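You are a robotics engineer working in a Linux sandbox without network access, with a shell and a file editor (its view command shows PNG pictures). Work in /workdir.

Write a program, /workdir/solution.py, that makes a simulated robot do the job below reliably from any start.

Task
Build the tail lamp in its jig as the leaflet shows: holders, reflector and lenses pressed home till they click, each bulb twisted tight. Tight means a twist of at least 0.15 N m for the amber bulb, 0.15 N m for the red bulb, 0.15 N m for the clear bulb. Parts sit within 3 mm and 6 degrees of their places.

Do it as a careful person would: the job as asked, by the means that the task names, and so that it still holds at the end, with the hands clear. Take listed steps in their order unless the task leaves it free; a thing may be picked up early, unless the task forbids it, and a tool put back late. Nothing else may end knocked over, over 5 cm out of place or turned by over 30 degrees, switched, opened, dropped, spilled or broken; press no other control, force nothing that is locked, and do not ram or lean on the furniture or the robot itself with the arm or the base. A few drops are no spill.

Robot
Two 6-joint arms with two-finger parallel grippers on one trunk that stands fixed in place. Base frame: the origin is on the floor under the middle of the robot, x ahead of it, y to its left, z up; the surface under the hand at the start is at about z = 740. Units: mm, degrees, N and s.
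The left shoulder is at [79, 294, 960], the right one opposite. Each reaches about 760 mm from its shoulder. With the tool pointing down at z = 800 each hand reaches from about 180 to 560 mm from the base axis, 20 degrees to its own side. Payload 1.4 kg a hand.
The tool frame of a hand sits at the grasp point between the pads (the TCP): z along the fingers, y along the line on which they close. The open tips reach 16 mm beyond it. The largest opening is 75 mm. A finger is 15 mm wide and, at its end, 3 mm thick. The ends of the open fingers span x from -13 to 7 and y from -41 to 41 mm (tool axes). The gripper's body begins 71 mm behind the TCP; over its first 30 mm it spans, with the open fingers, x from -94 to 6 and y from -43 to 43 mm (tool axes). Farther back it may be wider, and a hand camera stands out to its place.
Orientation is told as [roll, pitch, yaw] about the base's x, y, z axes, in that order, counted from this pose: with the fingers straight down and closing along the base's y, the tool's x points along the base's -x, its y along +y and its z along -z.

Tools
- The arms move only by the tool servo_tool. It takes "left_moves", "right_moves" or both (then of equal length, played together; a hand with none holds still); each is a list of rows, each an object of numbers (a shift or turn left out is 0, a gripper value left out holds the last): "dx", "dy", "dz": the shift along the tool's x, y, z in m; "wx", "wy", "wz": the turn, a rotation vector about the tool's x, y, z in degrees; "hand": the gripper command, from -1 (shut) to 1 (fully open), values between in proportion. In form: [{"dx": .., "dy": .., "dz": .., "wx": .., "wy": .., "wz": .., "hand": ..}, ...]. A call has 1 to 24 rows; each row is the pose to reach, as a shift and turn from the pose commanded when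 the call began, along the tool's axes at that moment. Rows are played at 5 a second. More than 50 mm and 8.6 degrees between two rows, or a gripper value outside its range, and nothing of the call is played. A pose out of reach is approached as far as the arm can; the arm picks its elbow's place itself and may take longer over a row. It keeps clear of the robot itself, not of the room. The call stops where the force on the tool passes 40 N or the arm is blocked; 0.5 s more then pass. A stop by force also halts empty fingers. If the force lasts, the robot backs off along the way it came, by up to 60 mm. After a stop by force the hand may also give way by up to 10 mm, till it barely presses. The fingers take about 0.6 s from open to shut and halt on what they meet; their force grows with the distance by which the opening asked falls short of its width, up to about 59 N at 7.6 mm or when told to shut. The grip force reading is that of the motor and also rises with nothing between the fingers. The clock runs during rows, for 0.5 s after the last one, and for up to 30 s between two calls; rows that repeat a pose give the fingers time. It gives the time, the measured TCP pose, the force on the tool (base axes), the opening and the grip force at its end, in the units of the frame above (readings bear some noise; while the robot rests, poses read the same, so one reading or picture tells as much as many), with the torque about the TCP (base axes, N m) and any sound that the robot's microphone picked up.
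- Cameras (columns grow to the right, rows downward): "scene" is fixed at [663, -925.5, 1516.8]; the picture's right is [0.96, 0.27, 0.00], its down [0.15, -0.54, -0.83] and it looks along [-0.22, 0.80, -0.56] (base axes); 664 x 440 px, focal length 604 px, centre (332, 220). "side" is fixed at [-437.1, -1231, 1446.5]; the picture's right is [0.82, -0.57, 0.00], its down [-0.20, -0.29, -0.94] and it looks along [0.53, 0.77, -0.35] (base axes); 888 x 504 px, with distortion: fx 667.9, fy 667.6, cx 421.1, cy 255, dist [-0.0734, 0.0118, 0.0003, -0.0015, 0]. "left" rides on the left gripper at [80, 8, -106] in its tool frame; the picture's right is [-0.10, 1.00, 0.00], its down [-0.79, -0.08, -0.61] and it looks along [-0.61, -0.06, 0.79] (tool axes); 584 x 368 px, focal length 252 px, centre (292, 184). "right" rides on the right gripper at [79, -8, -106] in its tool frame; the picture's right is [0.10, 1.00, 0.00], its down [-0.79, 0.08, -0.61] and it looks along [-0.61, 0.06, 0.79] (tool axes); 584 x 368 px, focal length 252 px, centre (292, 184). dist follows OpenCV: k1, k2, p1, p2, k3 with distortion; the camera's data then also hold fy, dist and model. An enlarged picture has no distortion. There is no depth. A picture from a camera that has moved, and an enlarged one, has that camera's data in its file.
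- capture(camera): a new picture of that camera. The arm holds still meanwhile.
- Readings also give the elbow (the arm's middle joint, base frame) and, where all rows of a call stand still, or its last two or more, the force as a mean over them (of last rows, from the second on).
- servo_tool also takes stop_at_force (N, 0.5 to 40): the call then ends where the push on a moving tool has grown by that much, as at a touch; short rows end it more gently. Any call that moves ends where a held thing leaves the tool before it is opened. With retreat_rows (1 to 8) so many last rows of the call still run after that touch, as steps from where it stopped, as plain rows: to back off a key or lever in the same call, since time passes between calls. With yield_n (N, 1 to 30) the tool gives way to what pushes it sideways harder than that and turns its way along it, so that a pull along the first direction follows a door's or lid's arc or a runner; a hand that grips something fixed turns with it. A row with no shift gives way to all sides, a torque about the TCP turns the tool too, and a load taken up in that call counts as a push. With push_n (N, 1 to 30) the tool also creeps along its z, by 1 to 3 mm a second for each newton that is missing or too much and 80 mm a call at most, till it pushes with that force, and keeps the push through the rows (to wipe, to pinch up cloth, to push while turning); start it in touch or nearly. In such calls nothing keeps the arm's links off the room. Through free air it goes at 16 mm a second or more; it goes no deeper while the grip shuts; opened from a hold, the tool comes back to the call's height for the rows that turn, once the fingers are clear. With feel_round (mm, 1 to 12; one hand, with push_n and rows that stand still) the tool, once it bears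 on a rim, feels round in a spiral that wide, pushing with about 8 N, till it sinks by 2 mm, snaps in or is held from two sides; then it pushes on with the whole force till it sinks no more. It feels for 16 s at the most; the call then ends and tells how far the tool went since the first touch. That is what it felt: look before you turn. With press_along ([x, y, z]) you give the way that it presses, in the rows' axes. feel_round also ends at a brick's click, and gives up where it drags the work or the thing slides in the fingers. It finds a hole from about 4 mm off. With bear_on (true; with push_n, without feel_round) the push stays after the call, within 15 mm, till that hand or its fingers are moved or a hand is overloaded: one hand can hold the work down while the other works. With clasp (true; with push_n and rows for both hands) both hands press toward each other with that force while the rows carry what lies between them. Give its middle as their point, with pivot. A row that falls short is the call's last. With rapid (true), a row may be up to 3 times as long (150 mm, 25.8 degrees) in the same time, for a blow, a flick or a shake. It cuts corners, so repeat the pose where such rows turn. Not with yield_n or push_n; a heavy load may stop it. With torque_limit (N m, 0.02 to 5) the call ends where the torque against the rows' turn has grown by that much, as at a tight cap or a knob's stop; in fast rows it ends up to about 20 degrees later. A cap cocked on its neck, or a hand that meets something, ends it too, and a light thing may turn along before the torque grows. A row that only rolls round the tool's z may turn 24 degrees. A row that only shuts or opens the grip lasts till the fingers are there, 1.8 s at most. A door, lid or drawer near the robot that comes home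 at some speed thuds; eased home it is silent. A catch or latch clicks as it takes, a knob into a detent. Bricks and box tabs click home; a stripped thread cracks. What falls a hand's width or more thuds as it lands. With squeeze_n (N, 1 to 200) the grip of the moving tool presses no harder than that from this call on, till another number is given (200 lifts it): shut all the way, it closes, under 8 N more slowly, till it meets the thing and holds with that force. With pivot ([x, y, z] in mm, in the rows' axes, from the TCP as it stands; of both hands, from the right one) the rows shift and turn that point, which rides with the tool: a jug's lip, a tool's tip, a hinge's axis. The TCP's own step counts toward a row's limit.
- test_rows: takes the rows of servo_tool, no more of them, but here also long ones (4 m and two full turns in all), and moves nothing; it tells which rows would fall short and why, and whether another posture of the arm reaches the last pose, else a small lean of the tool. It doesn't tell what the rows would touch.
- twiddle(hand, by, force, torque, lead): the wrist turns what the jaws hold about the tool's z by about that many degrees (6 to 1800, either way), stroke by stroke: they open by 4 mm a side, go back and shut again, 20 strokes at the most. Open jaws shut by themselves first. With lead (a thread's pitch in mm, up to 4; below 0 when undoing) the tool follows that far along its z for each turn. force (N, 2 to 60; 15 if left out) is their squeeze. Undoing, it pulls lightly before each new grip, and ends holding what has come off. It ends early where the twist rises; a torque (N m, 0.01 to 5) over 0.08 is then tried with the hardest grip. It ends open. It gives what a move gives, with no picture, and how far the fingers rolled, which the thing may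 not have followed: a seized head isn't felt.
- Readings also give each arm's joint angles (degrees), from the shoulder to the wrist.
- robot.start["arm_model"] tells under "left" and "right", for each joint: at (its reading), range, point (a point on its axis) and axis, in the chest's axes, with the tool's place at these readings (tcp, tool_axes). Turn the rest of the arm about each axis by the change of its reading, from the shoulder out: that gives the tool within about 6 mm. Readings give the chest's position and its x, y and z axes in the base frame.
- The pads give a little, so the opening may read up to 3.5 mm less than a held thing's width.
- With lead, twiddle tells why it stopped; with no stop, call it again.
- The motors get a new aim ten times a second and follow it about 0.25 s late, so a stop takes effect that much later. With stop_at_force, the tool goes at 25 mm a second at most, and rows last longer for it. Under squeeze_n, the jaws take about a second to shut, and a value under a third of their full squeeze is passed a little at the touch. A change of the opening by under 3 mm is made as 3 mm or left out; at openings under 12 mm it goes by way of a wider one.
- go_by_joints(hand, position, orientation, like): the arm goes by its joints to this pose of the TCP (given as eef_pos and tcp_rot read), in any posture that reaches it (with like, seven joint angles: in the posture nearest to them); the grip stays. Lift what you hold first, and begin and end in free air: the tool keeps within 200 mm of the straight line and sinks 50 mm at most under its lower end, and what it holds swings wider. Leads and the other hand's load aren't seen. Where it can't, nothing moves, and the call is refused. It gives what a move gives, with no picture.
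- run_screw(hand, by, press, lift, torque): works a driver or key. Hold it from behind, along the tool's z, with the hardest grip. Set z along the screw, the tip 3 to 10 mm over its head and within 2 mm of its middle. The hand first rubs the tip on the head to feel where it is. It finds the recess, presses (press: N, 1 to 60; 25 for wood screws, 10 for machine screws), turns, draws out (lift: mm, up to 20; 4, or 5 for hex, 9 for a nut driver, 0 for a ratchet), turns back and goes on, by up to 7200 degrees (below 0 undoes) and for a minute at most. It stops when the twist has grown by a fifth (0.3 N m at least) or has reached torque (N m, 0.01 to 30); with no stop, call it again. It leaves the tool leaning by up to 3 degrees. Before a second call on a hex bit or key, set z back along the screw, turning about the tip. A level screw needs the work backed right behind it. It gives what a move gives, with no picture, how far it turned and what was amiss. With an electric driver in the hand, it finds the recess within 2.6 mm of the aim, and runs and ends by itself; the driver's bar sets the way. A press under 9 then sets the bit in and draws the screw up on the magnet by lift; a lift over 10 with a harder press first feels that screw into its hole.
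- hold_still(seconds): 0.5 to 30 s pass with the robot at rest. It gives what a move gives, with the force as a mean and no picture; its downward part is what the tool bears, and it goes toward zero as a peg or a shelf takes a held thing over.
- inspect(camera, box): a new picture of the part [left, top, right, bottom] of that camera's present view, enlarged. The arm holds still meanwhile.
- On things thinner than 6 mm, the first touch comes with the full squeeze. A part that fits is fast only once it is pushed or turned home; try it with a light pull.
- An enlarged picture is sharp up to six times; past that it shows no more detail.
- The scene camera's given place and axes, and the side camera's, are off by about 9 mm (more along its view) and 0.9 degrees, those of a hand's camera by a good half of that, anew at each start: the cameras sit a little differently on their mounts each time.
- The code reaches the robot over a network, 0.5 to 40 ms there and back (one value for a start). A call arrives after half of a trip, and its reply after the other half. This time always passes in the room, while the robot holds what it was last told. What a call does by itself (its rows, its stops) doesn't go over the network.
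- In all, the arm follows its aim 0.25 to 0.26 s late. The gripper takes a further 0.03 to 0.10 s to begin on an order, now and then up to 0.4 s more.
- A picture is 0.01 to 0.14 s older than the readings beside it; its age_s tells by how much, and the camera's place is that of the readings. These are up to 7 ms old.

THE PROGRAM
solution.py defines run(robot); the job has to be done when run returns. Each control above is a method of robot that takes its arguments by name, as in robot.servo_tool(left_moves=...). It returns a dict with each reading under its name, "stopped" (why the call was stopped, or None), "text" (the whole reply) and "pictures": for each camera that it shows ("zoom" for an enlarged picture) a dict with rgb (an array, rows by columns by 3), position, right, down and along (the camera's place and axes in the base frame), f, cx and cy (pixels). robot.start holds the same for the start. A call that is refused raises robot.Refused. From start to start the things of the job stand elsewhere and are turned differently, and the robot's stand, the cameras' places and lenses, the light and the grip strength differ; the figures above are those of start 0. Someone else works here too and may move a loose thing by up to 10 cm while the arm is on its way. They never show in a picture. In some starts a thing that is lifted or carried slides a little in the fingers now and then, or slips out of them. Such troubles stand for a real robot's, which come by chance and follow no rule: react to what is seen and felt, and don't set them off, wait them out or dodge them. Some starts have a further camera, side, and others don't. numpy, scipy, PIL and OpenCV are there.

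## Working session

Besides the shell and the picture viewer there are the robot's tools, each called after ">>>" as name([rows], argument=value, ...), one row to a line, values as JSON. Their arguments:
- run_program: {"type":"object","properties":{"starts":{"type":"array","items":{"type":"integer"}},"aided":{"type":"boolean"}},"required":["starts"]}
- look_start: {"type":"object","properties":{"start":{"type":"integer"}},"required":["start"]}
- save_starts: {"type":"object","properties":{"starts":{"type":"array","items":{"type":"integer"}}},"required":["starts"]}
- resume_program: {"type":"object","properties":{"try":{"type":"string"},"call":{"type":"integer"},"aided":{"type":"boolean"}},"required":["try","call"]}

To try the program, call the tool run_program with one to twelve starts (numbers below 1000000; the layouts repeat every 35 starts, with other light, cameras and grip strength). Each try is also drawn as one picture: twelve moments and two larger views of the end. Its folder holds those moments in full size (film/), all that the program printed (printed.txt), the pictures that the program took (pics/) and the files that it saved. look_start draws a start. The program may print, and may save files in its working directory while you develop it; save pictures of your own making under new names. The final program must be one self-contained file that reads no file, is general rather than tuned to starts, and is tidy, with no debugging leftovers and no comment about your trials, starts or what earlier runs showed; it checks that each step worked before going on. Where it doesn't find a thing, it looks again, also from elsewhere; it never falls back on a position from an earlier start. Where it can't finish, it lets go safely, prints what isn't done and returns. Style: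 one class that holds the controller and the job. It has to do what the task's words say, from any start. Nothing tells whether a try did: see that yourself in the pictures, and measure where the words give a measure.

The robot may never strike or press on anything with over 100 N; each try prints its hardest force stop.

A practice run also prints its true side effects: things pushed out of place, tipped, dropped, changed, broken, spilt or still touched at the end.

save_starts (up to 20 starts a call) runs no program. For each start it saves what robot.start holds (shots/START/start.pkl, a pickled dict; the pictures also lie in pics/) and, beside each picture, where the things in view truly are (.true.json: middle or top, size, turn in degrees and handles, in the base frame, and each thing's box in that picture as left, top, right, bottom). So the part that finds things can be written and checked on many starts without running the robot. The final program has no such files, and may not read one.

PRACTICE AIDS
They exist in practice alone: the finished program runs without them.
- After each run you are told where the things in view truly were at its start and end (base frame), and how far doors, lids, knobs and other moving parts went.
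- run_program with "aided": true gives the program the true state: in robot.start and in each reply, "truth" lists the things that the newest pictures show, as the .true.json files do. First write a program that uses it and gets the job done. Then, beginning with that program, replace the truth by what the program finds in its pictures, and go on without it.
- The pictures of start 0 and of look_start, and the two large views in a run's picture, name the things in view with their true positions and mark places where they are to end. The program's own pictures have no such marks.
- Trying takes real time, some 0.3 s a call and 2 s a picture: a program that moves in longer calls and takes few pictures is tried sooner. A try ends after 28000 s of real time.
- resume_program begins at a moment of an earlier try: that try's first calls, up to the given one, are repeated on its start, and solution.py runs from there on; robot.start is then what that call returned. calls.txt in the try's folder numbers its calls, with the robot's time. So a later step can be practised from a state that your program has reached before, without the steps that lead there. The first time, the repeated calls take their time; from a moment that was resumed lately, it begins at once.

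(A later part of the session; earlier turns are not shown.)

```bash
cd /workdir; mkdir -p dev; cat > dev/list.py <<'E'
import json,pickle,sys
for s in range(35):
    th={}
    for c in ['scene','left','right','side']:
        try: t=json.load(open(f'shots/{s}/pics/000_{c}.true.json'))
        except: continue
        for o in t['things']: th[o['name']]=o
    st=pickle.load(open(f'shots/{s}/start.pkl','rb'))
    print('==',s,list(st['pictures']),st['left_eef_pos'],st['right_eef_pos'],st['chest position'],st['pictures']['scene']['position'])
    print('   '+'; '.join(f"{n.replace(' bulb holder','H').replace('tail lamp ','')} {[int(v) for v in o['centre']]} y{o.get('yaw'):.0f} t{o.get('tilt')}" for n,o in th.items() if 'yaw' in o))
E
python3 dev/list.py
```

```text
== 0 ['scene', 'right', 'left', 'side'] [338.0, 208.4, 959.6] [323.0, -91.1, 959.8] [-0.1, 0.1, 959.9] [ 663.  -925.5 1516.8]
   housing [278, 122, 752] y90 t0; greenH [217, 132, 755] y96 t0; blueH [359, 9, 756] y94 t90; yellowH [436, 128, 763] y-170 t0; amber bulb [259, -201, 751] y123 t81; red bulb [419, 75, 759] y36 t81; clear bulb [482, -176, 761] y-83 t81; red reflector [598, -161, 747] y-116 t0; amber lens [361, 349, 768] y-20 t0; red lens [552, 135, 768] y80 t0; clear lens [543, 332, 768] y-153 t0; bulb board [406, -224, 751] y-89 t0; leaflet [730, 116, 873] y-97 t0
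== 1 ['scene', 'right', 'left', 'side'] [341.6, 198.3, 959.9] [284.5, -422.5, 958.8] [0.0, -0.1, 960.0] [ 202.7 -502.7 1626. ]
   housing [373, 141, 752] y81 t0; greenH [454, 161, 763] y179 t0; blueH [292, -100, 755] y160 t0; yellowH [648, -55, 755] y31 t0; amber bulb [397, -42, 751] y-63 t81; red bulb [287, -131, 751] y66 t81; clear bulb [425, -306, 751] y-60 t81; red reflector [632, -127, 747] y-31 t0; amber lens [430, 318, 768] y-122 t0; red lens [586, 309, 768] y-130 t0; clear lens [325, 354, 768] y108 t0; orange plug [348, -553, 747] y-180 t90; white plug [394, -553, 747] y-180 t90
== 2 ['scene', 'right', 'left', 'side'] [310.6, 126.7, 959.6] [261.4, -79.4, 1011.8] [0.0, -0.1, 959.9] [ 590.6 -438.6 1559.6]
   housing [282, 54, 752] y77 t0; greenH [327, -329, 765] y-34 t0; blueH [548, -127, 755] y-16 t0; yellowH [396, -89, 763] y-98 t0; amber bulb [543, -209, 751] y-165 t81; red bulb [553, -24, 751] y-26 t81; clear bulb [270, -160, 751] y-63 t81; red reflector [256, -266, 747] y134 t0; amber lens [427, 314, 768] y69 t0; red lens [514, 221, 768] y116 t0; clear lens [358, 230, 768] y-171 t0; bulb board [416, -322, 751] y-91 t0; leaflet [730, 13, 873] y-84 t0
== 3 ['scene', 'right', 'left', 'side'] [320.0, 96.8, 960.0] [255.0, -462.2, 995.7] [-0.0, 0.0, 960.0] [ 476.9 -807.6 1338.5]
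   housing [339, 69, 752] y99 t0; greenH [273, -183, 755] y47 t0; blueH [486, -95, 763] y-174 t0; yellowH [307, -372, 755] y-9 t0; amber bulb [619, -266, 751] y-56 t81; red bulb [631, -166, 751] y61 t81; clear bulb [472, -195, 751] y-104 t81; red reflector [343, -143, 747] y-104 t0; amber lens [606, 173, 768] y12 t0; red lens [702, 230, 768] y128 t0; clear lens [411, 293, 768] y43 t0; orange plug [348, -653, 747] y-180 t90; bulb board [447, -313, 751] y-78 t0
== 4 ['scene', 'right', 'left', 'side'] [293.7, 403.0, 956.7] [291.1, -267.5, 959.5] [-0.1, -0.1, 960.1] [  22.1  359.6 1718.4]
   housing [365, 0, 752] y-96 t0; greenH [611, -220, 755] y-156 t0; blueH [383, -366, 765] y-93 t0; yellowH [590, -350, 756] y171 t102; amber bulb [501, -24, 759] y-162 t81; red bulb [447, -248, 751] y-161 t81; clear bulb [379, -461, 751] y-66 t81; red reflector [385, -220, 747] y-135 t0; amber lens [617, -87, 768] y-34 t0; red lens [605, 171, 768] y108 t0; clear lens [615, 78, 768] y-88 t0; bulb board [465, -341, 751] y-84 t0
== 5 ['scene', 'right', 'left', 'side'] [241.9, 480.2, 983.5] [316.0, -108.9, 960.4] [0.2, -0.1, 960.1] [ 688.1 -603.  1405.9]
   housing [314, 63, 752] y-87 t0; greenH [592, -225, 755] y106 t0; blueH [255, -108, 755] y-152 t0; yellowH [603, 6, 755] y-58 t0; amber bulb [433, 128, 759] y50 t81; red bulb [226, 57, 751] y92 t81; clear bulb [369, -335, 751] y-164 t81; red reflector [595, -57, 747] y2 t0; amber lens [479, 263, 768] y53 t0; red lens [581, 146, 768] y147 t0; clear lens [313, 236, 768] y-64 t0; bulb board [352, -245, 751] y-109 t0
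== 6 ['scene', 'right', 'left', 'side'] [311.7, 122.2, 987.3] [354.3, -174.8, 959.9] [0.1, -0.1, 960.1] [ 282.  -790.  1449.6]
   housing [330, 51, 752] y-89 t0; greenH [398, -140, 755] y-158 t0; blueH [316, -395, 755] y147 t0; yellowH [555, -402, 755] y-57 t0; amber bulb [426, -165, 751] y5 t81; red bulb [556, -191, 751] y142 t81; clear bulb [498, -58, 759] y25 t81; red reflector [395, -437, 747] y-168 t0; amber lens [568, 204, 768] y108 t0; red lens [385, 381, 768] y-75 t0; clear lens [397, 245, 768] y29 t0; bulb board [449, -275, 751] y-90 t0; leaflet [745, -51, 873] y-85 t0
== 7 ['scene', 'right', 'left', 'side'] [322.2, 94.3, 959.6] [353.1, -177.1, 960.1] [0.1, 0.0, 960.0] [ 749.  -475.2 1561.4]
   housing [324, 76, 752] y-81 t0; greenH [505, -62, 763] y-93 t0; blueH [608, -83, 755] y143 t0; yellowH [415, 35, 755] y-38 t0; amber bulb [288, -302, 751] y175 t81; red bulb [307, -408, 751] y-19 t81; clear bulb [361, -153, 751] y138 t81; red reflector [602, -202, 747] y29 t0; amber lens [605, 95, 768] y-90 t0; red lens [567, 228, 768] y-155 t0; clear lens [416, 258, 768] y-29 t0; bulb board [459, -285, 751] y-93 t0; leaflet [783, -108, 873] y-82 t0
== 8 ['scene', 'right', 'left', 'side'] [311.1, 120.5, 981.5] [263.3, -452.6, 1016.9] [-0.1, 0.2, 959.9] [ 689.6 -724.7 1461.4]
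   housing [308, -39, 752] y-86 t0; greenH [428, -106, 755] y-32 t0; blueH [545, -14, 763] y93 t0; yellowH [440, -464, 755] y12 t0; amber bulb [583, -216, 751] y113 t81; red bulb [430, -286, 761] y-10 t81; clear bulb [455, -234, 751] y-81 t81; red reflector [313, -244, 747] y22 t0; amber lens [459, 341, 768] y-79 t0; red lens [387, 138, 768] y150 t0; clear lens [616, 319, 768] y-140 t0; bulb board [449, -325, 751] y-90 t0; orange plug [348, -703, 747] y180 t90
== 9 ['scene', 'right', 'left', 'side'] [310.7, 122.0, 959.9] [264.6, -453.4, 958.7] [0.1, 0.1, 959.9] [  642.1 -1416.   1736.8]
   housing [314, 110, 752] y-92 t0; greenH [298, -117, 755] y45 t0; blueH [544, 11, 755] y-150 t0; yellowH [480, -109, 755] y-134 t0; amber bulb [475, -198, 754] y123 t98; red bulb [441, -5, 759] y-138 t81; clear bulb [325, -409, 751] y-21 t81; red reflector [572, -78, 747] y-77 t0; amber lens [562, 164, 768] y-89 t0; red lens [528, 276, 768] y109 t0; clear lens [281, 342, 768] y-137 t0; orange plug [298, -603, 747] y-180 t90; white plug [344, -603, 747] y-180 t90
== 10 ['scene', 'right', 'left', 'side'] [353.2, 181.6, 960.0] [294.9, -156.4, 994.2] [0.1, -0.1, 959.9] [ 623.8 -867.2 1769.6]
   housing [251, 72, 752] y-75 t0; greenH [511, -115, 755] y170 t0; blueH [405, -35, 763] y148 t0; yellowH [244, -153, 755] y36 t0; amber bulb [470, -195, 751] y25 t81; red bulb [415, -128, 759] y23 t81; clear bulb [224, -356, 751] y56 t81; red reflector [502, -51, 747] y118 t0; amber lens [312, 286, 768] y112 t0; red lens [567, 133, 768] y26 t0; clear lens [470, 315, 768] y-16 t0; bulb board [349, -325, 751] y-90 t0; leaflet [689, -140, 873] y-97 t0
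== 11 ['scene', 'right', 'left', 'side'] [310.8, 121.5, 960.0] [308.8, -127.6, 992.9] [-0.1, -0.1, 959.9] [ 742.7 -374.6 1591.6]
   housing [259, -28, 752] y-92 t0; greenH [307, -360, 765] y78 t0; blueH [563, -151, 755] y-151 t0; yellowH [478, -190, 755] y107 t0; amber bulb [268, -236, 751] y-103 t81; red bulb [346, 0, 751] y-122 t81; clear bulb [373, -410, 751] y96 t81; red reflector [340, -98, 747] y-124 t0; amber lens [390, 285, 768] y-163 t0; red lens [483, 218, 768] y-78 t0; clear lens [270, 290, 768] y160 t0; bulb board [401, -309, 751] y-93 t0; leaflet [674, 111, 873] y-87 t0
== 12 ['scene', 'right', 'left', 'side'] [308.4, 128.3, 959.9] [290.9, -164.0, 983.0] [-0.1, 0.1, 960.0] [ 757.  -494.2 1541.7]
   housing [541, 90, 752] y92 t0; greenH [321, -140, 755] y179 t102; blueH [260, -117, 755] y-31 t0; yellowH [214, -243, 755] y88 t102; amber bulb [430, -402, 751] y-118 t81; red bulb [278, -360, 751] y-64 t81; clear bulb [517, -177, 751] y119 t81; red reflector [317, -64, 747] y-171 t0; amber lens [334, 351, 768] y124 t0; red lens [505, 282, 768] y93 t0; clear lens [299, 64, 768] y61 t0; bulb board [354, -244, 751] y-86 t0; leaflet [715, 15, 873] y-86 t0
== 13 ['scene', 'right', 'left', 'side'] [325.8, 225.0, 959.9] [281.5, -424.6, 982.7] [-0.1, -0.1, 960.0] [ 207.2 -493.5 1654.9]
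   housing [391, 165, 752] y118 t0; greenH [524, 82, 763] y42 t0; blueH [648, -144, 755] y-26 t0; yellowH [593, -34, 763] y14 t0; amber bulb [358, -209, 751] y163 t81; red bulb [458, -197, 761] y-38 t81; clear bulb [573, -76, 751] y10 t81; red reflector [369, -18, 747] y113 t0; amber lens [530, 340, 768] y-151 t0; red lens [732, 329, 768] y60 t0; clear lens [509, 486, 768] y45 t0; orange plug [398, -553, 747] y180 t90; white plug [486, -553, 747] y180 t90
== 14 ['scene', 'right', 'left', 'side'] [322.2, 229.9, 959.4] [281.9, -426.5, 957.8] [0.0, 0.0, 959.9] [  818.6 -1336.7  1904.7]
   housing [350, 50, 752] y114 t0; greenH [646, -118, 755] y17 t0; blueH [414, -124, 755] y98 t0; yellowH [449, -250, 765] y-45 t0; amber bulb [311, -136, 751] y141 t81; red bulb [333, -332, 751] y152 t81; clear bulb [587, 62, 751] y126 t81; red reflector [302, -189, 747] y-81 t0; amber lens [440, 309, 768] y96 t0; red lens [564, 257, 768] y-94 t0; clear lens [321, 281, 768] y-8 t0; orange plug [348, -603, 747] y-180 t90; white plug [394, -603, 747] y-180 t90
== 15 ['scene', 'right', 'left', 'side'] [330.6, 288.8, 959.6] [302.6, -384.7, 958.7] [-0.0, 0.2, 960.1] [ 649.7 -568.5 1491.5]
   housing [304, 192, 752] y112 t0; greenH [545, 2, 755] y-34 t0; blueH [402, -157, 765] y-139 t0; yellowH [488, -269, 755] y-178 t0; amber bulb [268, -90, 751] y56 t81; red bulb [428, 30, 759] y149 t81; clear bulb [335, -31, 751] y172 t81; red reflector [554, 91, 747] y87 t0; amber lens [402, 470, 768] y146 t0; red lens [549, 178, 768] y-66 t0; clear lens [280, 413, 768] y-54 t0; orange plug [298, -553, 747] y-180 t90; white plug [344, -553, 747] y-180 t90
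== 16 ['scene', 'right', 'left', 'side'] [291.7, 269.2, 1004.3] [303.3, -380.6, 957.8] [0.0, 0.3, 959.9] [ 227.8 -372.  1718. ]
   housing [522, 464, 752] y-81 t0; greenH [757, -39, 755] y-127 t0; blueH [548, 88, 763] y129 t0; yellowH [432, 2, 755] y-37 t0; amber bulb [486, -131, 761] y97 t81; red bulb [479, -214, 751] y138 t81; clear bulb [557, -32, 751] y-127 t81; red reflector [577, -270, 747] y-85 t0; amber lens [621, 336, 768] y167 t0; red lens [415, 365, 768] y70 t0; clear lens [411, 499, 768] y128 t0; orange plug [398, -503, 747] y180 t90; white plug [444, -503, 747] y-180 t90
== 17 ['scene', 'right', 'left', 'side'] [326.2, 79.7, 959.8] [287.5, -170.2, 1016.5] [0.1, -0.2, 960.1] [ 762.7 -508.3 1604.6]
   housing [354, 38, 752] y-86 t0; greenH [400, -171, 755] y169 t0; blueH [306, -379, 755] y-123 t0; yellowH [516, -68, 763] y-42 t0; amber bulb [561, -181, 754] y58 t99; red bulb [310, -227, 751] y121 t81; clear bulb [459, -254, 755] y120 t104; red reflector [484, -447, 747] y151 t0; amber lens [547, 307, 768] y-54 t0; red lens [529, 208, 768] y-29 t0; clear lens [445, 286, 768] y-2 t0; bulb board [443, -327, 751] y-91 t0
== 18 ['scene', 'right', 'left', 'side'] [310.5, 246.5, 994.5] [293.4, -403.2, 959.2] [0.2, -0.2, 960.1] [ 758.4 -441.5 1534.7]
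   housing [247, 259, 752] y89 t0; greenH [400, -234, 756] y0 t90; blueH [266, -25, 755] y-7 t0; yellowH [407, -36, 756] y146 t102; amber bulb [499, -34, 751] y-85 t81; red bulb [457, -262, 751] y-175 t81; clear bulb [553, -81, 751] y37 t81; red reflector [333, 101, 747] y101 t0; amber lens [577, 247, 768] y-165 t0; red lens [445, 376, 768] y141 t0; clear lens [341, 268, 768] y127 t0; orange plug [256, -503, 747] y-180 t90; white plug [344, -503, 747] y-180 t90
== 19 ['scene', 'right', 'left', 'side'] [312.0, 118.8, 987.7] [307.3, -131.0, 995.4] [-0.0, 0.2, 960.1] [ 668.3 -914.4 1652. ]
   housing [302, -5, 752] y94 t0; greenH [470, -315, 755] y-97 t0; blueH [535, -231, 755] y-107 t0; yellowH [335, -218, 765] y136 t0; amber bulb [385, -320, 751] y70 t81; red bulb [438, -2, 759] y-95 t81; clear bulb [226, -52, 751] y138 t81; red reflector [248, -168, 747] y170 t0; amber lens [339, 294, 768] y117 t0; red lens [631, 349, 768] y-67 t0; clear lens [512, 387, 768] y2 t0; bulb board [391, -218, 751] y-89 t0
== 20 ['scene', 'right', 'left', 'side'] [310.1, 247.3, 959.5] [286.7, -416.4, 958.8] [-0.1, 0.1, 959.8] [ 664.4 -520.5 1593.2]
   housing [294, 130, 752] y-98 t0; greenH [626, -281, 755] y76 t0; blueH [505, -327, 755] y-133 t0; yellowH [404, -395, 755] y-135 t0; amber bulb [440, -8, 759] y40 t81; red bulb [354, -66, 751] y89 t81; clear bulb [487, 10, 759] y-65 t81; red reflector [253, -69, 747] y92 t0; amber lens [379, 378, 768] y-76 t0; red lens [609, 311, 768] y15 t0; clear lens [536, 420, 768] y-61 t0; orange plug [256, -603, 747] y-180 t90
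== 21 ['scene', 'right', 'left', 'side'] [246.2, 482.8, 958.6] [272.6, -439.9, 997.7] [0.0, -0.0, 960.0] [ 767.   441.  1679.2]
   housing [373, 367, 752] y59 t0; greenH [629, -224, 755] y106 t0; blueH [378, -190, 765] y-99 t0; yellowH [526, 147, 763] y-72 t0; amber bulb [455, -245, 761] y-86 t81; red bulb [618, -50, 751] y-58 t81; clear bulb [329, -212, 755] y173 t102; red reflector [376, -24, 747] y-27 t0; amber lens [538, 307, 768] y-52 t0; red lens [576, 458, 768] y180 t0; clear lens [615, 160, 768] y-91 t0; orange plug [348, -553, 747] y180 t90; white plug [394, -553, 747] y-180 t90
== 22 ['scene', 'right', 'left', 'side'] [304.7, 251.3, 1024.2] [292.4, -405.2, 957.0] [-0.0, 0.1, 960.0] [ 601.1 -684.1 1405.2]
   housing [299, 272, 752] y88 t0; greenH [458, 185, 763] y-180 t0; blueH [404, -68, 755] y-98 t0; yellowH [359, -358, 755] y-132 t0; amber bulb [525, 30, 751] y9 t81; red bulb [459, -104, 751] y146 t81; clear bulb [532, -226, 751] y90 t81; red reflector [324, -20, 747] y-25 t0; amber lens [566, 364, 768] y-113 t0; red lens [570, 223, 768] y-144 t0; clear lens [408, 393, 768] y-163 t0; orange plug [256, -553, 747] y-180 t90; white plug [344, -553, 747] y-180 t90
== 23 ['scene', 'right', 'left', 'side'] [309.9, 124.3, 960.0] [246.5, -473.2, 1021.9] [0.1, -0.1, 960.1] [ 510.9 -778.8 1464. ]
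   housing [385, -64, 752] y-91 t0; greenH [662, -76, 755] y58 t0; blueH [400, -335, 765] y-2 t0; yellowH [342, -335, 755] y91 t0; amber bulb [641, -277, 751] y81 t81; red bulb [475, -416, 751] y86 t81; clear bulb [464, -52, 751] y-148 t81; red reflector [632, -204, 747] y-117 t0; amber lens [429, 330, 768] y-104 t0; red lens [584, 214, 768] y-94 t0; clear lens [444, 144, 768] y105 t0; orange plug [398, -653, 747] y-180 t90; white plug [444, -653, 747] y-180 t90
== 24 ['scene', 'right', 'left', 'side'] [322.6, 230.2, 959.8] [294.9, -401.1, 957.9] [0.0, 0.0, 960.1] [ 677.3 -487.4 1628.2]
   housing [359, 177, 752] y-86 t0; greenH [362, -53, 755] y-74 t0; blueH [455, 153, 755] y95 t102; yellowH [466, -15, 755] y-136 t0; amber bulb [623, -214, 751] y88 t81; red bulb [686, -102, 751] y-3 t81; clear bulb [464, -155, 761] y-121 t81; red reflector [358, -148, 747] y95 t0; amber lens [615, 487, 768] y15 t0; red lens [500, 450, 768] y-52 t0; clear lens [390, 379, 768] y82 t0; orange plug [398, -503, 747] y-180 t90; white plug [444, -503, 747] y-180 t90
== 25 ['scene', 'right', 'left', 'side'] [262.1, 74.4, 1010.7] [294.6, -157.0, 999.8] [-0.2, -0.1, 960.0] [  -4.6 -758.5 1333.6]
   housing [306, -26, 752] y-88 t0; greenH [503, -343, 765] y-55 t0; blueH [598, -23, 755] y-95 t0; yellowH [645, -117, 755] y-148 t0; amber bulb [518, 6, 759] y-59 t81; red bulb [420, -421, 751] y82 t81; clear bulb [485, -416, 751] y65 t81; red reflector [609, -184, 747] y-29 t0; amber lens [633, 235, 768] y-139 t0; red lens [440, 208, 768] y180 t0; clear lens [322, 148, 768] y119 t0; bulb board [433, -276, 751] y-102 t0
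== 26 ['scene', 'right', 'left', 'side'] [303.7, 255.0, 959.4] [304.4, -379.1, 956.7] [-0.1, -0.1, 960.0] [ -50.8 -310.1 1602.1]
   housing [298, 226, 752] y-88 t0; greenH [261, -126, 755] y98 t0; blueH [447, 64, 763] y-119 t0; yellowH [556, -145, 755] y-141 t0; amber bulb [573, 68, 751] y129 t81; red bulb [255, -68, 751] y-66 t81; clear bulb [365, 172, 751] y104 t81; red reflector [300, 9, 747] y-87 t0; amber lens [563, 184, 768] y93 t0; red lens [486, 368, 768] y-171 t0; clear lens [393, 369, 768] y-126 t0; orange plug [256, -503, 747] y-180 t90; white plug [344, -503, 747] y-180 t90
== 27 ['scene', 'right', 'left', 'side'] [313.1, 117.0, 960.1] [351.7, -180.2, 959.9] [-0.1, -0.1, 960.0] [ 771.6 -545.6 1466.3]
   housing [287, 0, 752] y-63 t0; greenH [244, -177, 755] y-115 t0; blueH [552, -165, 755] y169 t0; yellowH [442, 30, 763] y103 t0; amber bulb [434, -329, 751] y-68 t81; red bulb [457, -123, 751] y29 t81; clear bulb [559, -98, 751] y15 t81; red reflector [335, -371, 747] y36 t0; amber lens [529, 272, 768] y-77 t0; red lens [378, 389, 768] y-148 t0; clear lens [265, 315, 768] y-37 t0; bulb board [399, -225, 751] y-90 t0
== 28 ['scene', 'right', 'left', 'side'] [313.4, 120.4, 959.5] [313.5, -116.5, 960.4] [0.1, -0.0, 960.0] [ 694.5 -901.5 1816.2]
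   housing [645, -29, 752] y94 t0; greenH [489, -370, 755] y-128 t0; blueH [539, 52, 763] y113 t0; yellowH [355, -48, 755] y1 t0; amber bulb [380, -127, 751] y-169 t81; red bulb [394, -194, 751] y176 t81; clear bulb [340, -159, 751] y-53 t81; red reflector [625, -403, 747] y-101 t0; amber lens [576, 280, 768] y140 t0; red lens [692, 239, 768] y-92 t0; clear lens [432, 192, 768] y-58 t0; bulb board [544, -246, 751] y-82 t0
== 29 ['scene', 'right', 'left', 'side'] [286.0, 173.5, 1017.9] [283.3, -422.4, 956.5] [0.1, -0.0, 960.1] [  610.6 -1044.7  1543.7]
   housing [359, 186, 752] y-110 t0; greenH [496, 180, 763] y-150 t0; blueH [461, -286, 755] y-150 t0; yellowH [313, -38, 755] y33 t0; amber bulb [582, -14, 751] y-115 t81; red bulb [473, -148, 761] y65 t81; clear bulb [341, -177, 755] y-178 t102; red reflector [628, -158, 747] y58 t0; amber lens [619, 185, 768] y118 t0; red lens [553, 384, 768] y-169 t0; clear lens [402, 512, 768] y-6 t0; orange plug [348, -503, 747] y-180 t90; white plug [394, -503, 747] y-180 t90
== 30 ['scene', 'right', 'left', 'side'] [267.9, 327.5, 959.4] [310.3, -361.0, 959.1] [-0.1, -0.3, 960.0] [ 570.5 -848.3 1818. ]
   housing [292, 104, 752] y-89 t0; greenH [389, -248, 755] y-7 t0; blueH [372, 54, 755] y-44 t0; yellowH [453, 76, 763] y-85 t0; amber bulb [439, 151, 759] y127 t81; red bulb [549, -5, 751] y-145 t81; clear bulb [206, 123, 751] y154 t81; red reflector [583, 116, 747] y170 t0; amber lens [444, 350, 768] y176 t0; red lens [623, 344, 768] y-148 t0; clear lens [278, 284, 768] y36 t0; orange plug [256, -503, 747] y-180 t90; white plug [344, -503, 747] y-180 t90
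== 31 ['scene', 'right', 'left', 'side'] [314.1, 113.0, 960.2] [254.5, -465.1, 958.5] [-0.2, 0.1, 959.9] [ 768.8 -524.8 1568.5]
   housing [351, 189, 752] y-94 t0; greenH [266, -199, 755] y-56 t0; blueH [350, -401, 755] y169 t0; yellowH [550, -106, 755] y6 t0; amber bulb [244, -294, 751] y126 t81; red bulb [487, -128, 759] y-75 t81; clear bulb [368, -122, 751] y-39 t81; red reflector [280, -83, 747] y-162 t0; amber lens [478, 291, 768] y3 t0; red lens [261, 322, 768] y-94 t0; clear lens [638, 274, 768] y-111 t0; orange plug [298, -653, 747] y180 t90; white plug [344, -653, 747] y-180 t90
== 32 ['scene', 'right', 'left', 'side'] [301.6, 142.2, 996.5] [273.9, -442.5, 958.8] [0.2, -0.1, 960.0] [ 419.8 -639.9 1580. ]
   housing [389, 76, 752] y-86 t0; greenH [467, 94, 755] y15 t0; blueH [459, 3, 755] y-38 t102; yellowH [549, -428, 755] y94 t0; amber bulb [341, -196, 751] y-96 t81; red bulb [338, -48, 751] y67 t81; clear bulb [379, -106, 751] y104 t81; red reflector [658, -162, 747] y165 t0; amber lens [640, 186, 768] y-93 t0; red lens [645, -31, 768] y-158 t0; clear lens [413, 335, 768] y130 t0; orange plug [398, -653, 747] y-180 t90; white plug [444, -653, 747] y-180 t90
== 33 ['scene', 'right', 'left', 'side'] [293.4, 160.6, 991.0] [307.8, -130.3, 993.4] [-0.0, 0.0, 960.1] [ 729.9  401.7 1646.5]
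   housing [291, 170, 752] y-95 t0; greenH [291, -65, 755] y88 t0; blueH [519, -194, 755] y-102 t102; yellowH [244, -185, 755] y-64 t0; amber bulb [268, -311, 751] y160 t81; red bulb [375, -309, 751] y118 t81; clear bulb [444, 41, 759] y166 t81; red reflector [563, -20, 747] y-74 t0; amber lens [572, 90, 768] y-83 t0; red lens [524, 259, 768] y68 t0; clear lens [677, 328, 768] y48 t0; bulb board [388, -215, 751] y-90 t0
== 34 ['scene', 'right', 'left', 'side'] [348.0, 189.5, 960.0] [278.3, -429.4, 958.3] [0.2, -0.1, 960.1] [ 590.7 -776.5 1399.7]
   housing [271, 105, 752] y83 t0; greenH [567, -267, 765] y0 t0; blueH [381, -41, 755] y-154 t0; yellowH [325, -161, 755] y-112 t0; amber bulb [445, -166, 751] y-148 t81; red bulb [587, -4, 751] y114 t81; clear bulb [535, -133, 751] y-67 t81; red reflector [296, -86, 747] y-161 t0; amber lens [623, 348, 768] y-127 t0; red lens [531, 303, 768] y-167 t0; clear lens [403, 275, 768] y-65 t0; orange plug [256, -603, 747] y-180 t90; white plug [344, -603, 747] y-180 t90
```

```bash
cd /workdir; cat > dev/mont.py <<'E'
import sys,cv2,numpy as np
def mont(files,cols,scale=1.0,out='/tmp/m.png',labels=None,size=None):
    ims=[cv2.imread(f) if isinstance(f,str) else f for f in files]
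    if size: 
        ims=[cv2.resize(i,None,fx=min(size[0]/i.shape[1],size[1]/i.shape[0]),fy=min(size[0]/i.shape[1],size[1]/i.shape[0]),interpolation=cv2.INTER_CUBIC) for i in ims]
    elif scale!=1: ims=[cv2.resize(i,None,fx=scale,fy=scale,interpolation=cv2.INTER_CUBIC if scale>1 else cv2.INTER_AREA) for i in ims]
    h=max(i.shape[0] for i in ims); w=max(i.shape[1] for i in ims)
    rows=(len(ims)+cols-1)//cols
    M=np.zeros((rows*h,cols*w,3),np.uint8)
    for k,i in enumerate(ims):
        if i.ndim==2: i=cv2.cvtColor(i,cv2.COLOR_GRAY2BGR)
        i=i.copy()
        lab=labels[k] if labels else (files[k][-28:] if isinstance(files[k],str) else str(k))
        cv2.putText(i,lab,(3,12),0,0.4,(0,255,255),1)
        M[k//cols*h:k//cols*h+i.shape[0],k%cols*w:k%cols*w+i.shape[1]]=i
    cv2.imwrite(out,M)
if __name__=='__main__':
    mont(sys.argv[3:],int(sys.argv[1]),float(sys.argv[2]))
E
python3 dev/mont.py 3 1 shots/{1,2,3,4,5,6,7,8,9}/pics/000_scene.png
```

```text
(no output)
```

View /tmp/m.png

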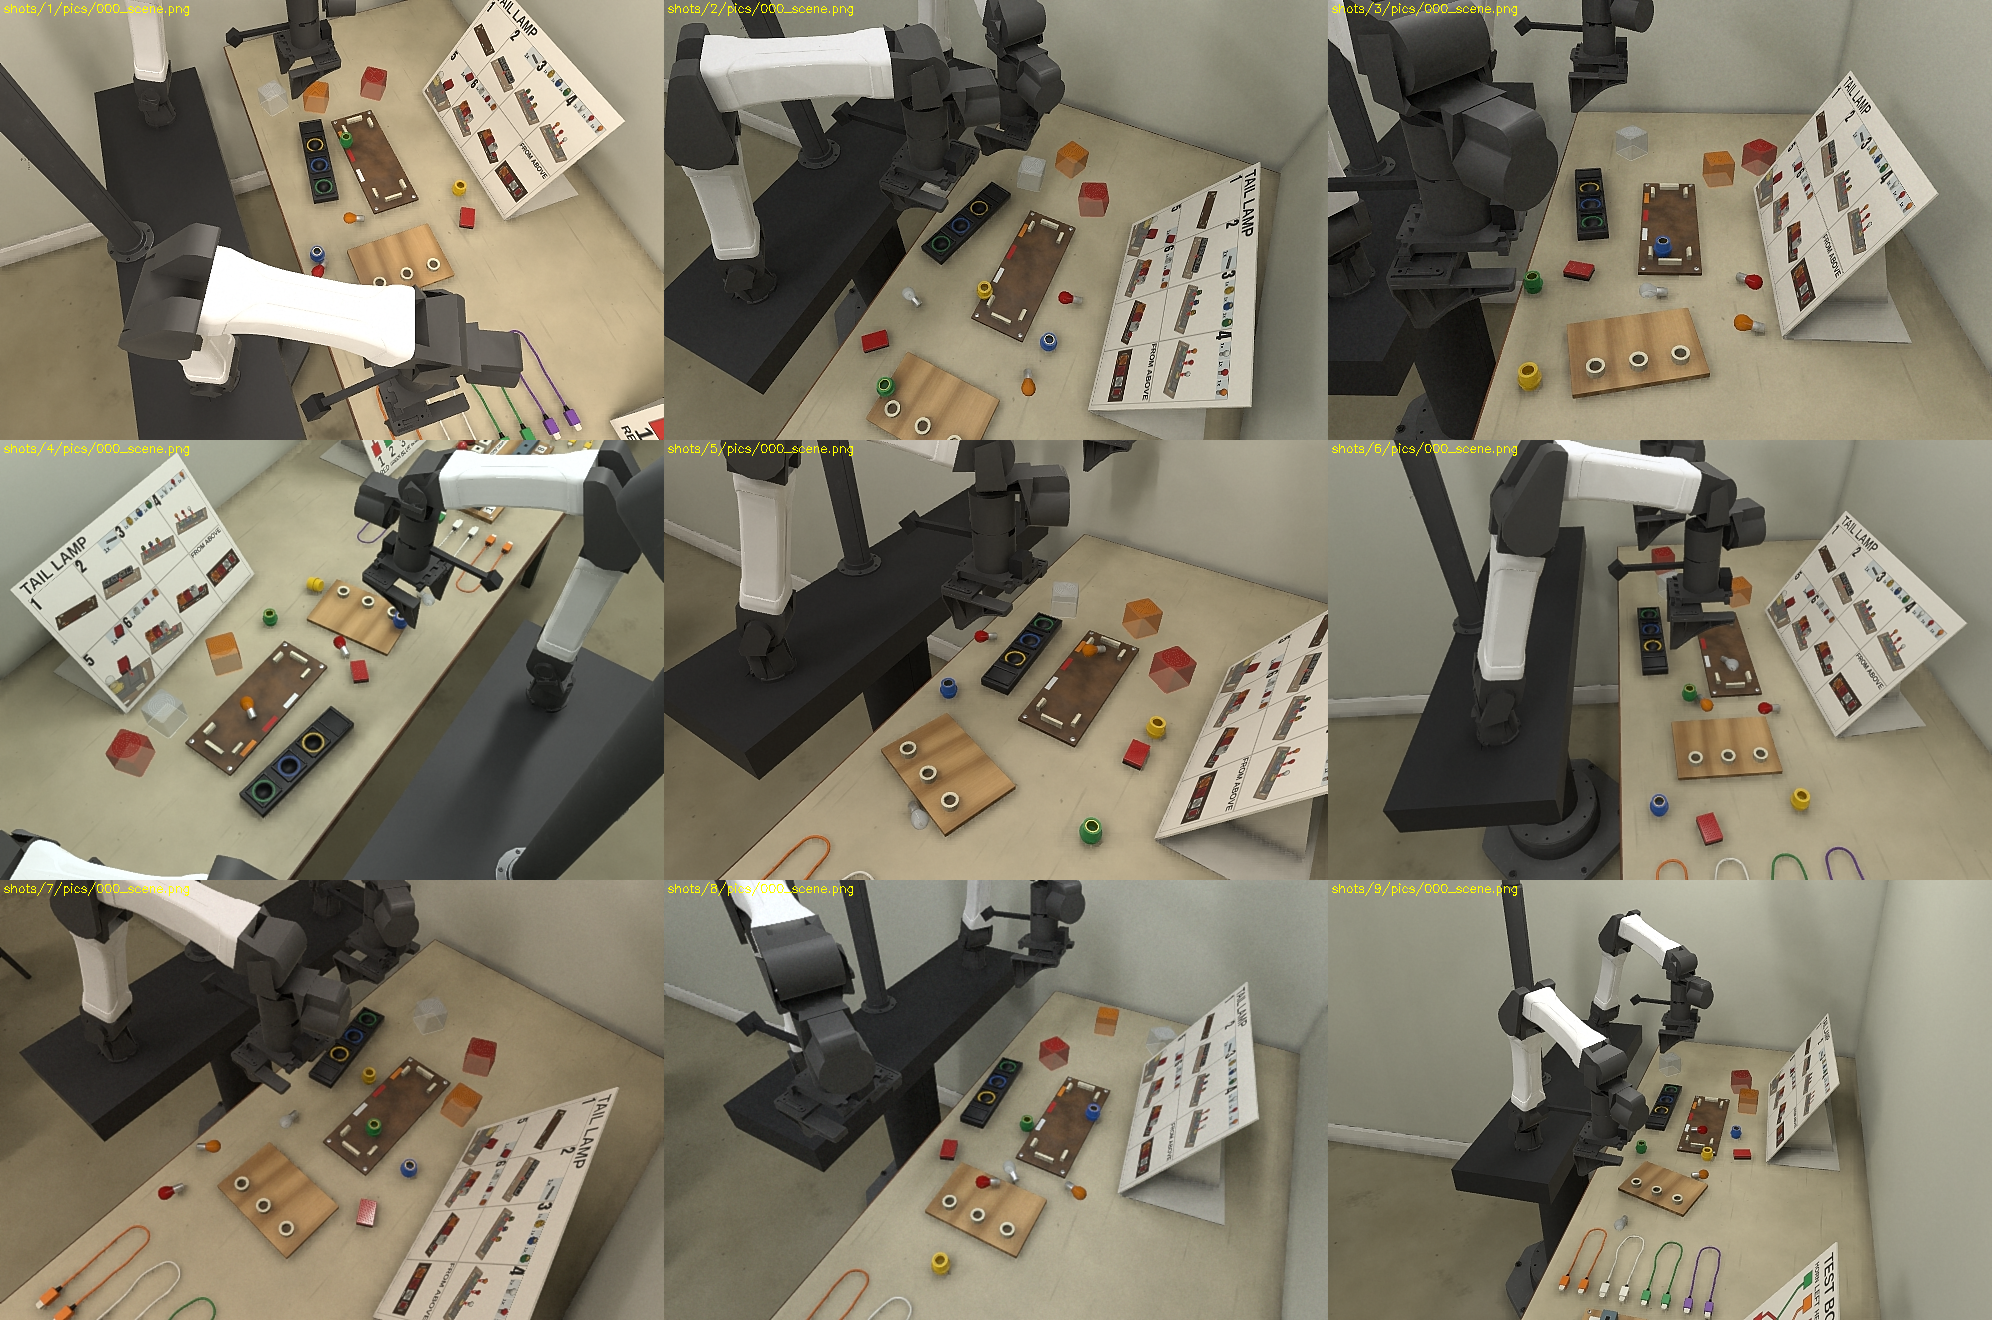

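```bash
cd /workdir; cat > solution.py <<'E'
import numpy as np, time
from scipy.spatial.transform import Rotation as Rot
R0=np.diag([-1.,1,-1])
def rpy(r): return Rot.from_euler('xyz',r,degrees=True).as_matrix()@R0
class A:
    def __init__(s,robot):
        s.r=robot; s.last=robot.start
        s.cmd={h:(np.array(robot.start[h+'_eef_pos']),rpy(robot.start[h+'_tcp_rot'])) for h in('left','right')}
    def go(s,h,p,R,hand=None,**kw):
        p0,Q=s.cmd[h]; d=Q.T@(np.array(p)-p0); w=Rot.from_matrix(Q.T@R).as_rotvec(degrees=True)
        n=max(1,int(np.ceil(max(np.linalg.norm(d)/40,np.linalg.norm(w)/8))))
        rows=[dict(zip(('dx','dy','dz','wx','wy','wz'),[float(v) for v in list(d*k/n/1000)+list(w*k/n)])) for k in range(1,n+1)]
        if hand is not None:
            for r in rows: r['hand']=hand
        s.last=s.r.servo_tool(**{h+'_moves':rows},**kw); s.cmd[h]=(np.array(p,float),R)
        print('go',h,p,'\n',s.last['text'], list(s.last.get('pictures',{})))
def run(robot):
    a=A(robot)
    print([m for m in dir(robot) if not m.startswith('_')])
    a.go('left',[400,130,1000],rpy([0,-35,0]))
    r=robot.capture(camera='left'); print(r['text'], r.keys())
    r=robot.inspect(camera='left',box=[150,60,440,250]);print(r['text'],{k:(v if k!='rgb' else v.shape) for k,v in r['pictures']['zoom'].items()})
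    a.go('left',[430,130,1050],rpy([0,-10,0]))
    r=robot.capture(camera='left')
    r=robot.inspect(camera='left',box=[150,60,440,250])
    r=robot.inspect(camera='side',box=[430,150,570,300])
    r=robot.inspect(camera='scene',box=[300,190,420,300])
E
```

```text
(no output)
```

>>> run_program(starts=[0], aided=true)

```text
start 0: the program ran to its end; ended at 3 s after 8 calls; force stops 0; side effects: none; picture: runs/003_start0/film.png
truly, at the start (base frame, mm): tail lamp housing middle [278.0, 122.0, 752.0], turned 90.0 degrees; green bulb holder middle [217.0, 132.0, 755.0], turned 96.0 degrees; blue bulb holder middle [359.0, 9.0, 756.0], turned 94.0 degrees; yellow bulb holder middle [436.0, 128.0, 763.0], turned -170.0 degrees; amber bulb middle [259.0, -201.0, 751.0], turned 123.0 degrees; red bulb middle [419.0, 75.0, 759.0], turned 36.0 degrees; clear bulb middle [482.0, -176.0, 761.0], turned -83.0 degrees; red reflector middle [598.0, -161.0, 747.0], turned -116.0 degrees; amber lens middle [361.0, 349.0, 768.0], turned -20.0 degrees; red lens middle [552.0, 135.0, 768.0], turned 80.0 degrees; clear lens middle [543.0, 332.0, 768.0], turned -153.0 degrees; bulb board middle [406.0, -224.0, 751.0], turned -89.0 degrees; tail lamp leaflet middle [730.0, 116.0, 873.0], turned -97.0 degrees; orange lead middle [277.0, -455.0, 743.0]; white lead middle [366.0, -455.0, 743.0]; green lead middle [454.0, -455.0, 743.0]
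truly, at the end (base frame, mm): tail lamp housing middle [278.0, 122.0, 752.0], turned 90.0 degrees; green bulb holder middle [217.0, 132.0, 755.0], turned 96.0 degrees; blue bulb holder middle [359.0, 9.0, 756.0], turned 94.0 degrees; yellow bulb holder middle [436.0, 128.0, 763.0], turned -170.0 degrees; amber bulb middle [259.0, -201.0, 751.0], turned 123.0 degrees; red bulb middle [419.0, 75.0, 759.0], turned 36.0 degrees; clear bulb middle [482.0, -176.0, 761.0], turned -83.0 degrees; red reflector middle [598.0, -161.0, 747.0], turned -116.0 degrees; amber lens middle [361.0, 349.0, 768.0], turned -20.0 degrees; red lens middle [552.0, 135.0, 768.0], turned 80.0 degrees; clear lens middle [543.0, 332.0, 768.0], turned -153.0 degrees; bulb board middle [406.0, -224.0, 751.0], turned -89.0 degrees; tail lamp leaflet middle [730.0, 116.0, 873.0], turned -97.0 degrees; orange lead middle [277.0, -455.0, 743.0]; white lead middle [366.0, -455.0, 743.0]; green lead middle [454.0, -455.0, 743.0]
['Refused', 'start']
go left [400, 130, 1000] 
 clock: 1.6
left_eef_pos: [392.9, 129.7, 996.3]
left_tcp_rot: [0.3, -33.0, -1.4]
left_wrist_force: [1.9, -0.9, 0.7]
left_moment: [0.0, 0.03, 0.03]
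left_width: 75.0
left_grip_force: 0.0
left_joint angles: [31.3, 4.0, 0.0, 99.5, 47.2, 106.1, 25.8]
left_elbow: [93.1, 280.0, 1223.1]
right_eef_pos: [323.0, -91.2, 959.8]
right_tcp_rot: [0.2, -0.5, 0.6]
right_wrist_force: [-0.5, 0.9, -0.2]
right_moment: [0.0, 0.01, 0.02]
right_width: 75.0
right_grip_force: 0.1
right_joint angles: [34.4, 21.6, 0.0, 83.3, 74.6, 90.1, 33.8]
right_elbow: [157.1, -233.9, 1206.2]
left joints allow a turn about the tool's z of: [150.0, -90.0]
chest position: [-0.1, 0.1, 959.9]
chest axes: [[1.0, 0.0, 0.0], [0.0, 1.0, 0.0], [0.0, 0.0, 1.0]] []
taken dict_keys(['stopped', 'text', 'taken', 'truth', 'pictures'])
1.94 times; it has an f, cx and cy of its own {'position': array([ 270.2,  139.4, 1042.5]), 'right': array([0.096 , 0.9935, 0.0605]), 'down': array([ 0.3155, -0.0879,  0.9449]), 'along': array([ 0.9441, -0.0716, -0.3218]), 'f': 488.2, 'cx': 286.2, 'cy': 240.2, 'age_s': 0.046, 'rgb': (368, 584, 3)}
go left [430, 130, 1050] 
 clock: 3.1
left_eef_pos: [428.7, 130.4, 1043.0]
left_tcp_rot: [-0.4, -14.6, 0.8]
left_wrist_force: [-2.6, 0.1, -1.0]
left_moment: [0.04, -0.06, -0.01]
left_width: 75.0
left_grip_force: 0.1
left_joint angles: [24.5, 31.6, 0.0, 48.4, 86.7, 95.8, 24.6]
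left_elbow: [204.0, 234.3, 1185.1]
left hand out of reach, approached as far as the arm can: row 4 (row 4: joint 4 at its end (1 is at the shoulder); short by 9.0 mm and 3.0 degrees)
right_eef_pos: [323.0, -91.1, 959.8]
right_tcp_rot: [0.2, -0.5, 0.6]
right_wrist_force: [0.1, -1.2, -0.5]
right_moment: [-0.02, 0.03, -0.04]
right_width: 75.0
right_grip_force: 0.1
right_joint angles: [34.4, 21.6, 0.0, 83.3, 74.6, 90.1, 33.8]
right_elbow: [157.1, -233.9, 1206.2]
left joints allow a turn about the tool's z of: [150.0, -90.0]
chest position: [-0.1, 0.1, 959.9]
chest axes: [[1.0, 0.0, 0.0], [0.0, 1.0, 0.0], [0.0, 0.0, 1.0]] []
```

```bash
cd /workdir; ls -R runs/003_start0; cat runs/003_start0/calls.txt; python3 dev/mont.py 2 1.5 runs/003_start0/pics/00[1-9]*.png
```

```text
runs/003_start0:
calls.txt
film
film.png
pics
printed.txt
solution.py

runs/003_start0/film:
00_0s.png
01_0s.png
02_0s.png
03_0s.png
04_0s.png
05_0s.png
06_3s.png
07_3s.png
08_3s.png
09_3s.png
10_3s.png
11_3s.png

runs/003_start0/pics:
000_left.json
000_left.png
000_right.json
000_right.png
000_scene.json
000_scene.png
000_side.json
000_side.png
002_left.json
002_left.png
003_zoom.json
003_zoom.png
005_left.json
005_left.png
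006_zoom.json
006_zoom.png
007_zoom.json
007_zoom.png
008_zoom.json
008_zoom.png
1 1.6 s servo_tool
2 1.6 s capture
3 1.6 s inspect
4 3.1 s servo_tool
5 3.1 s capture
6 3.2 s inspect
7 3.2 s inspect
8 3.2 s inspect
```

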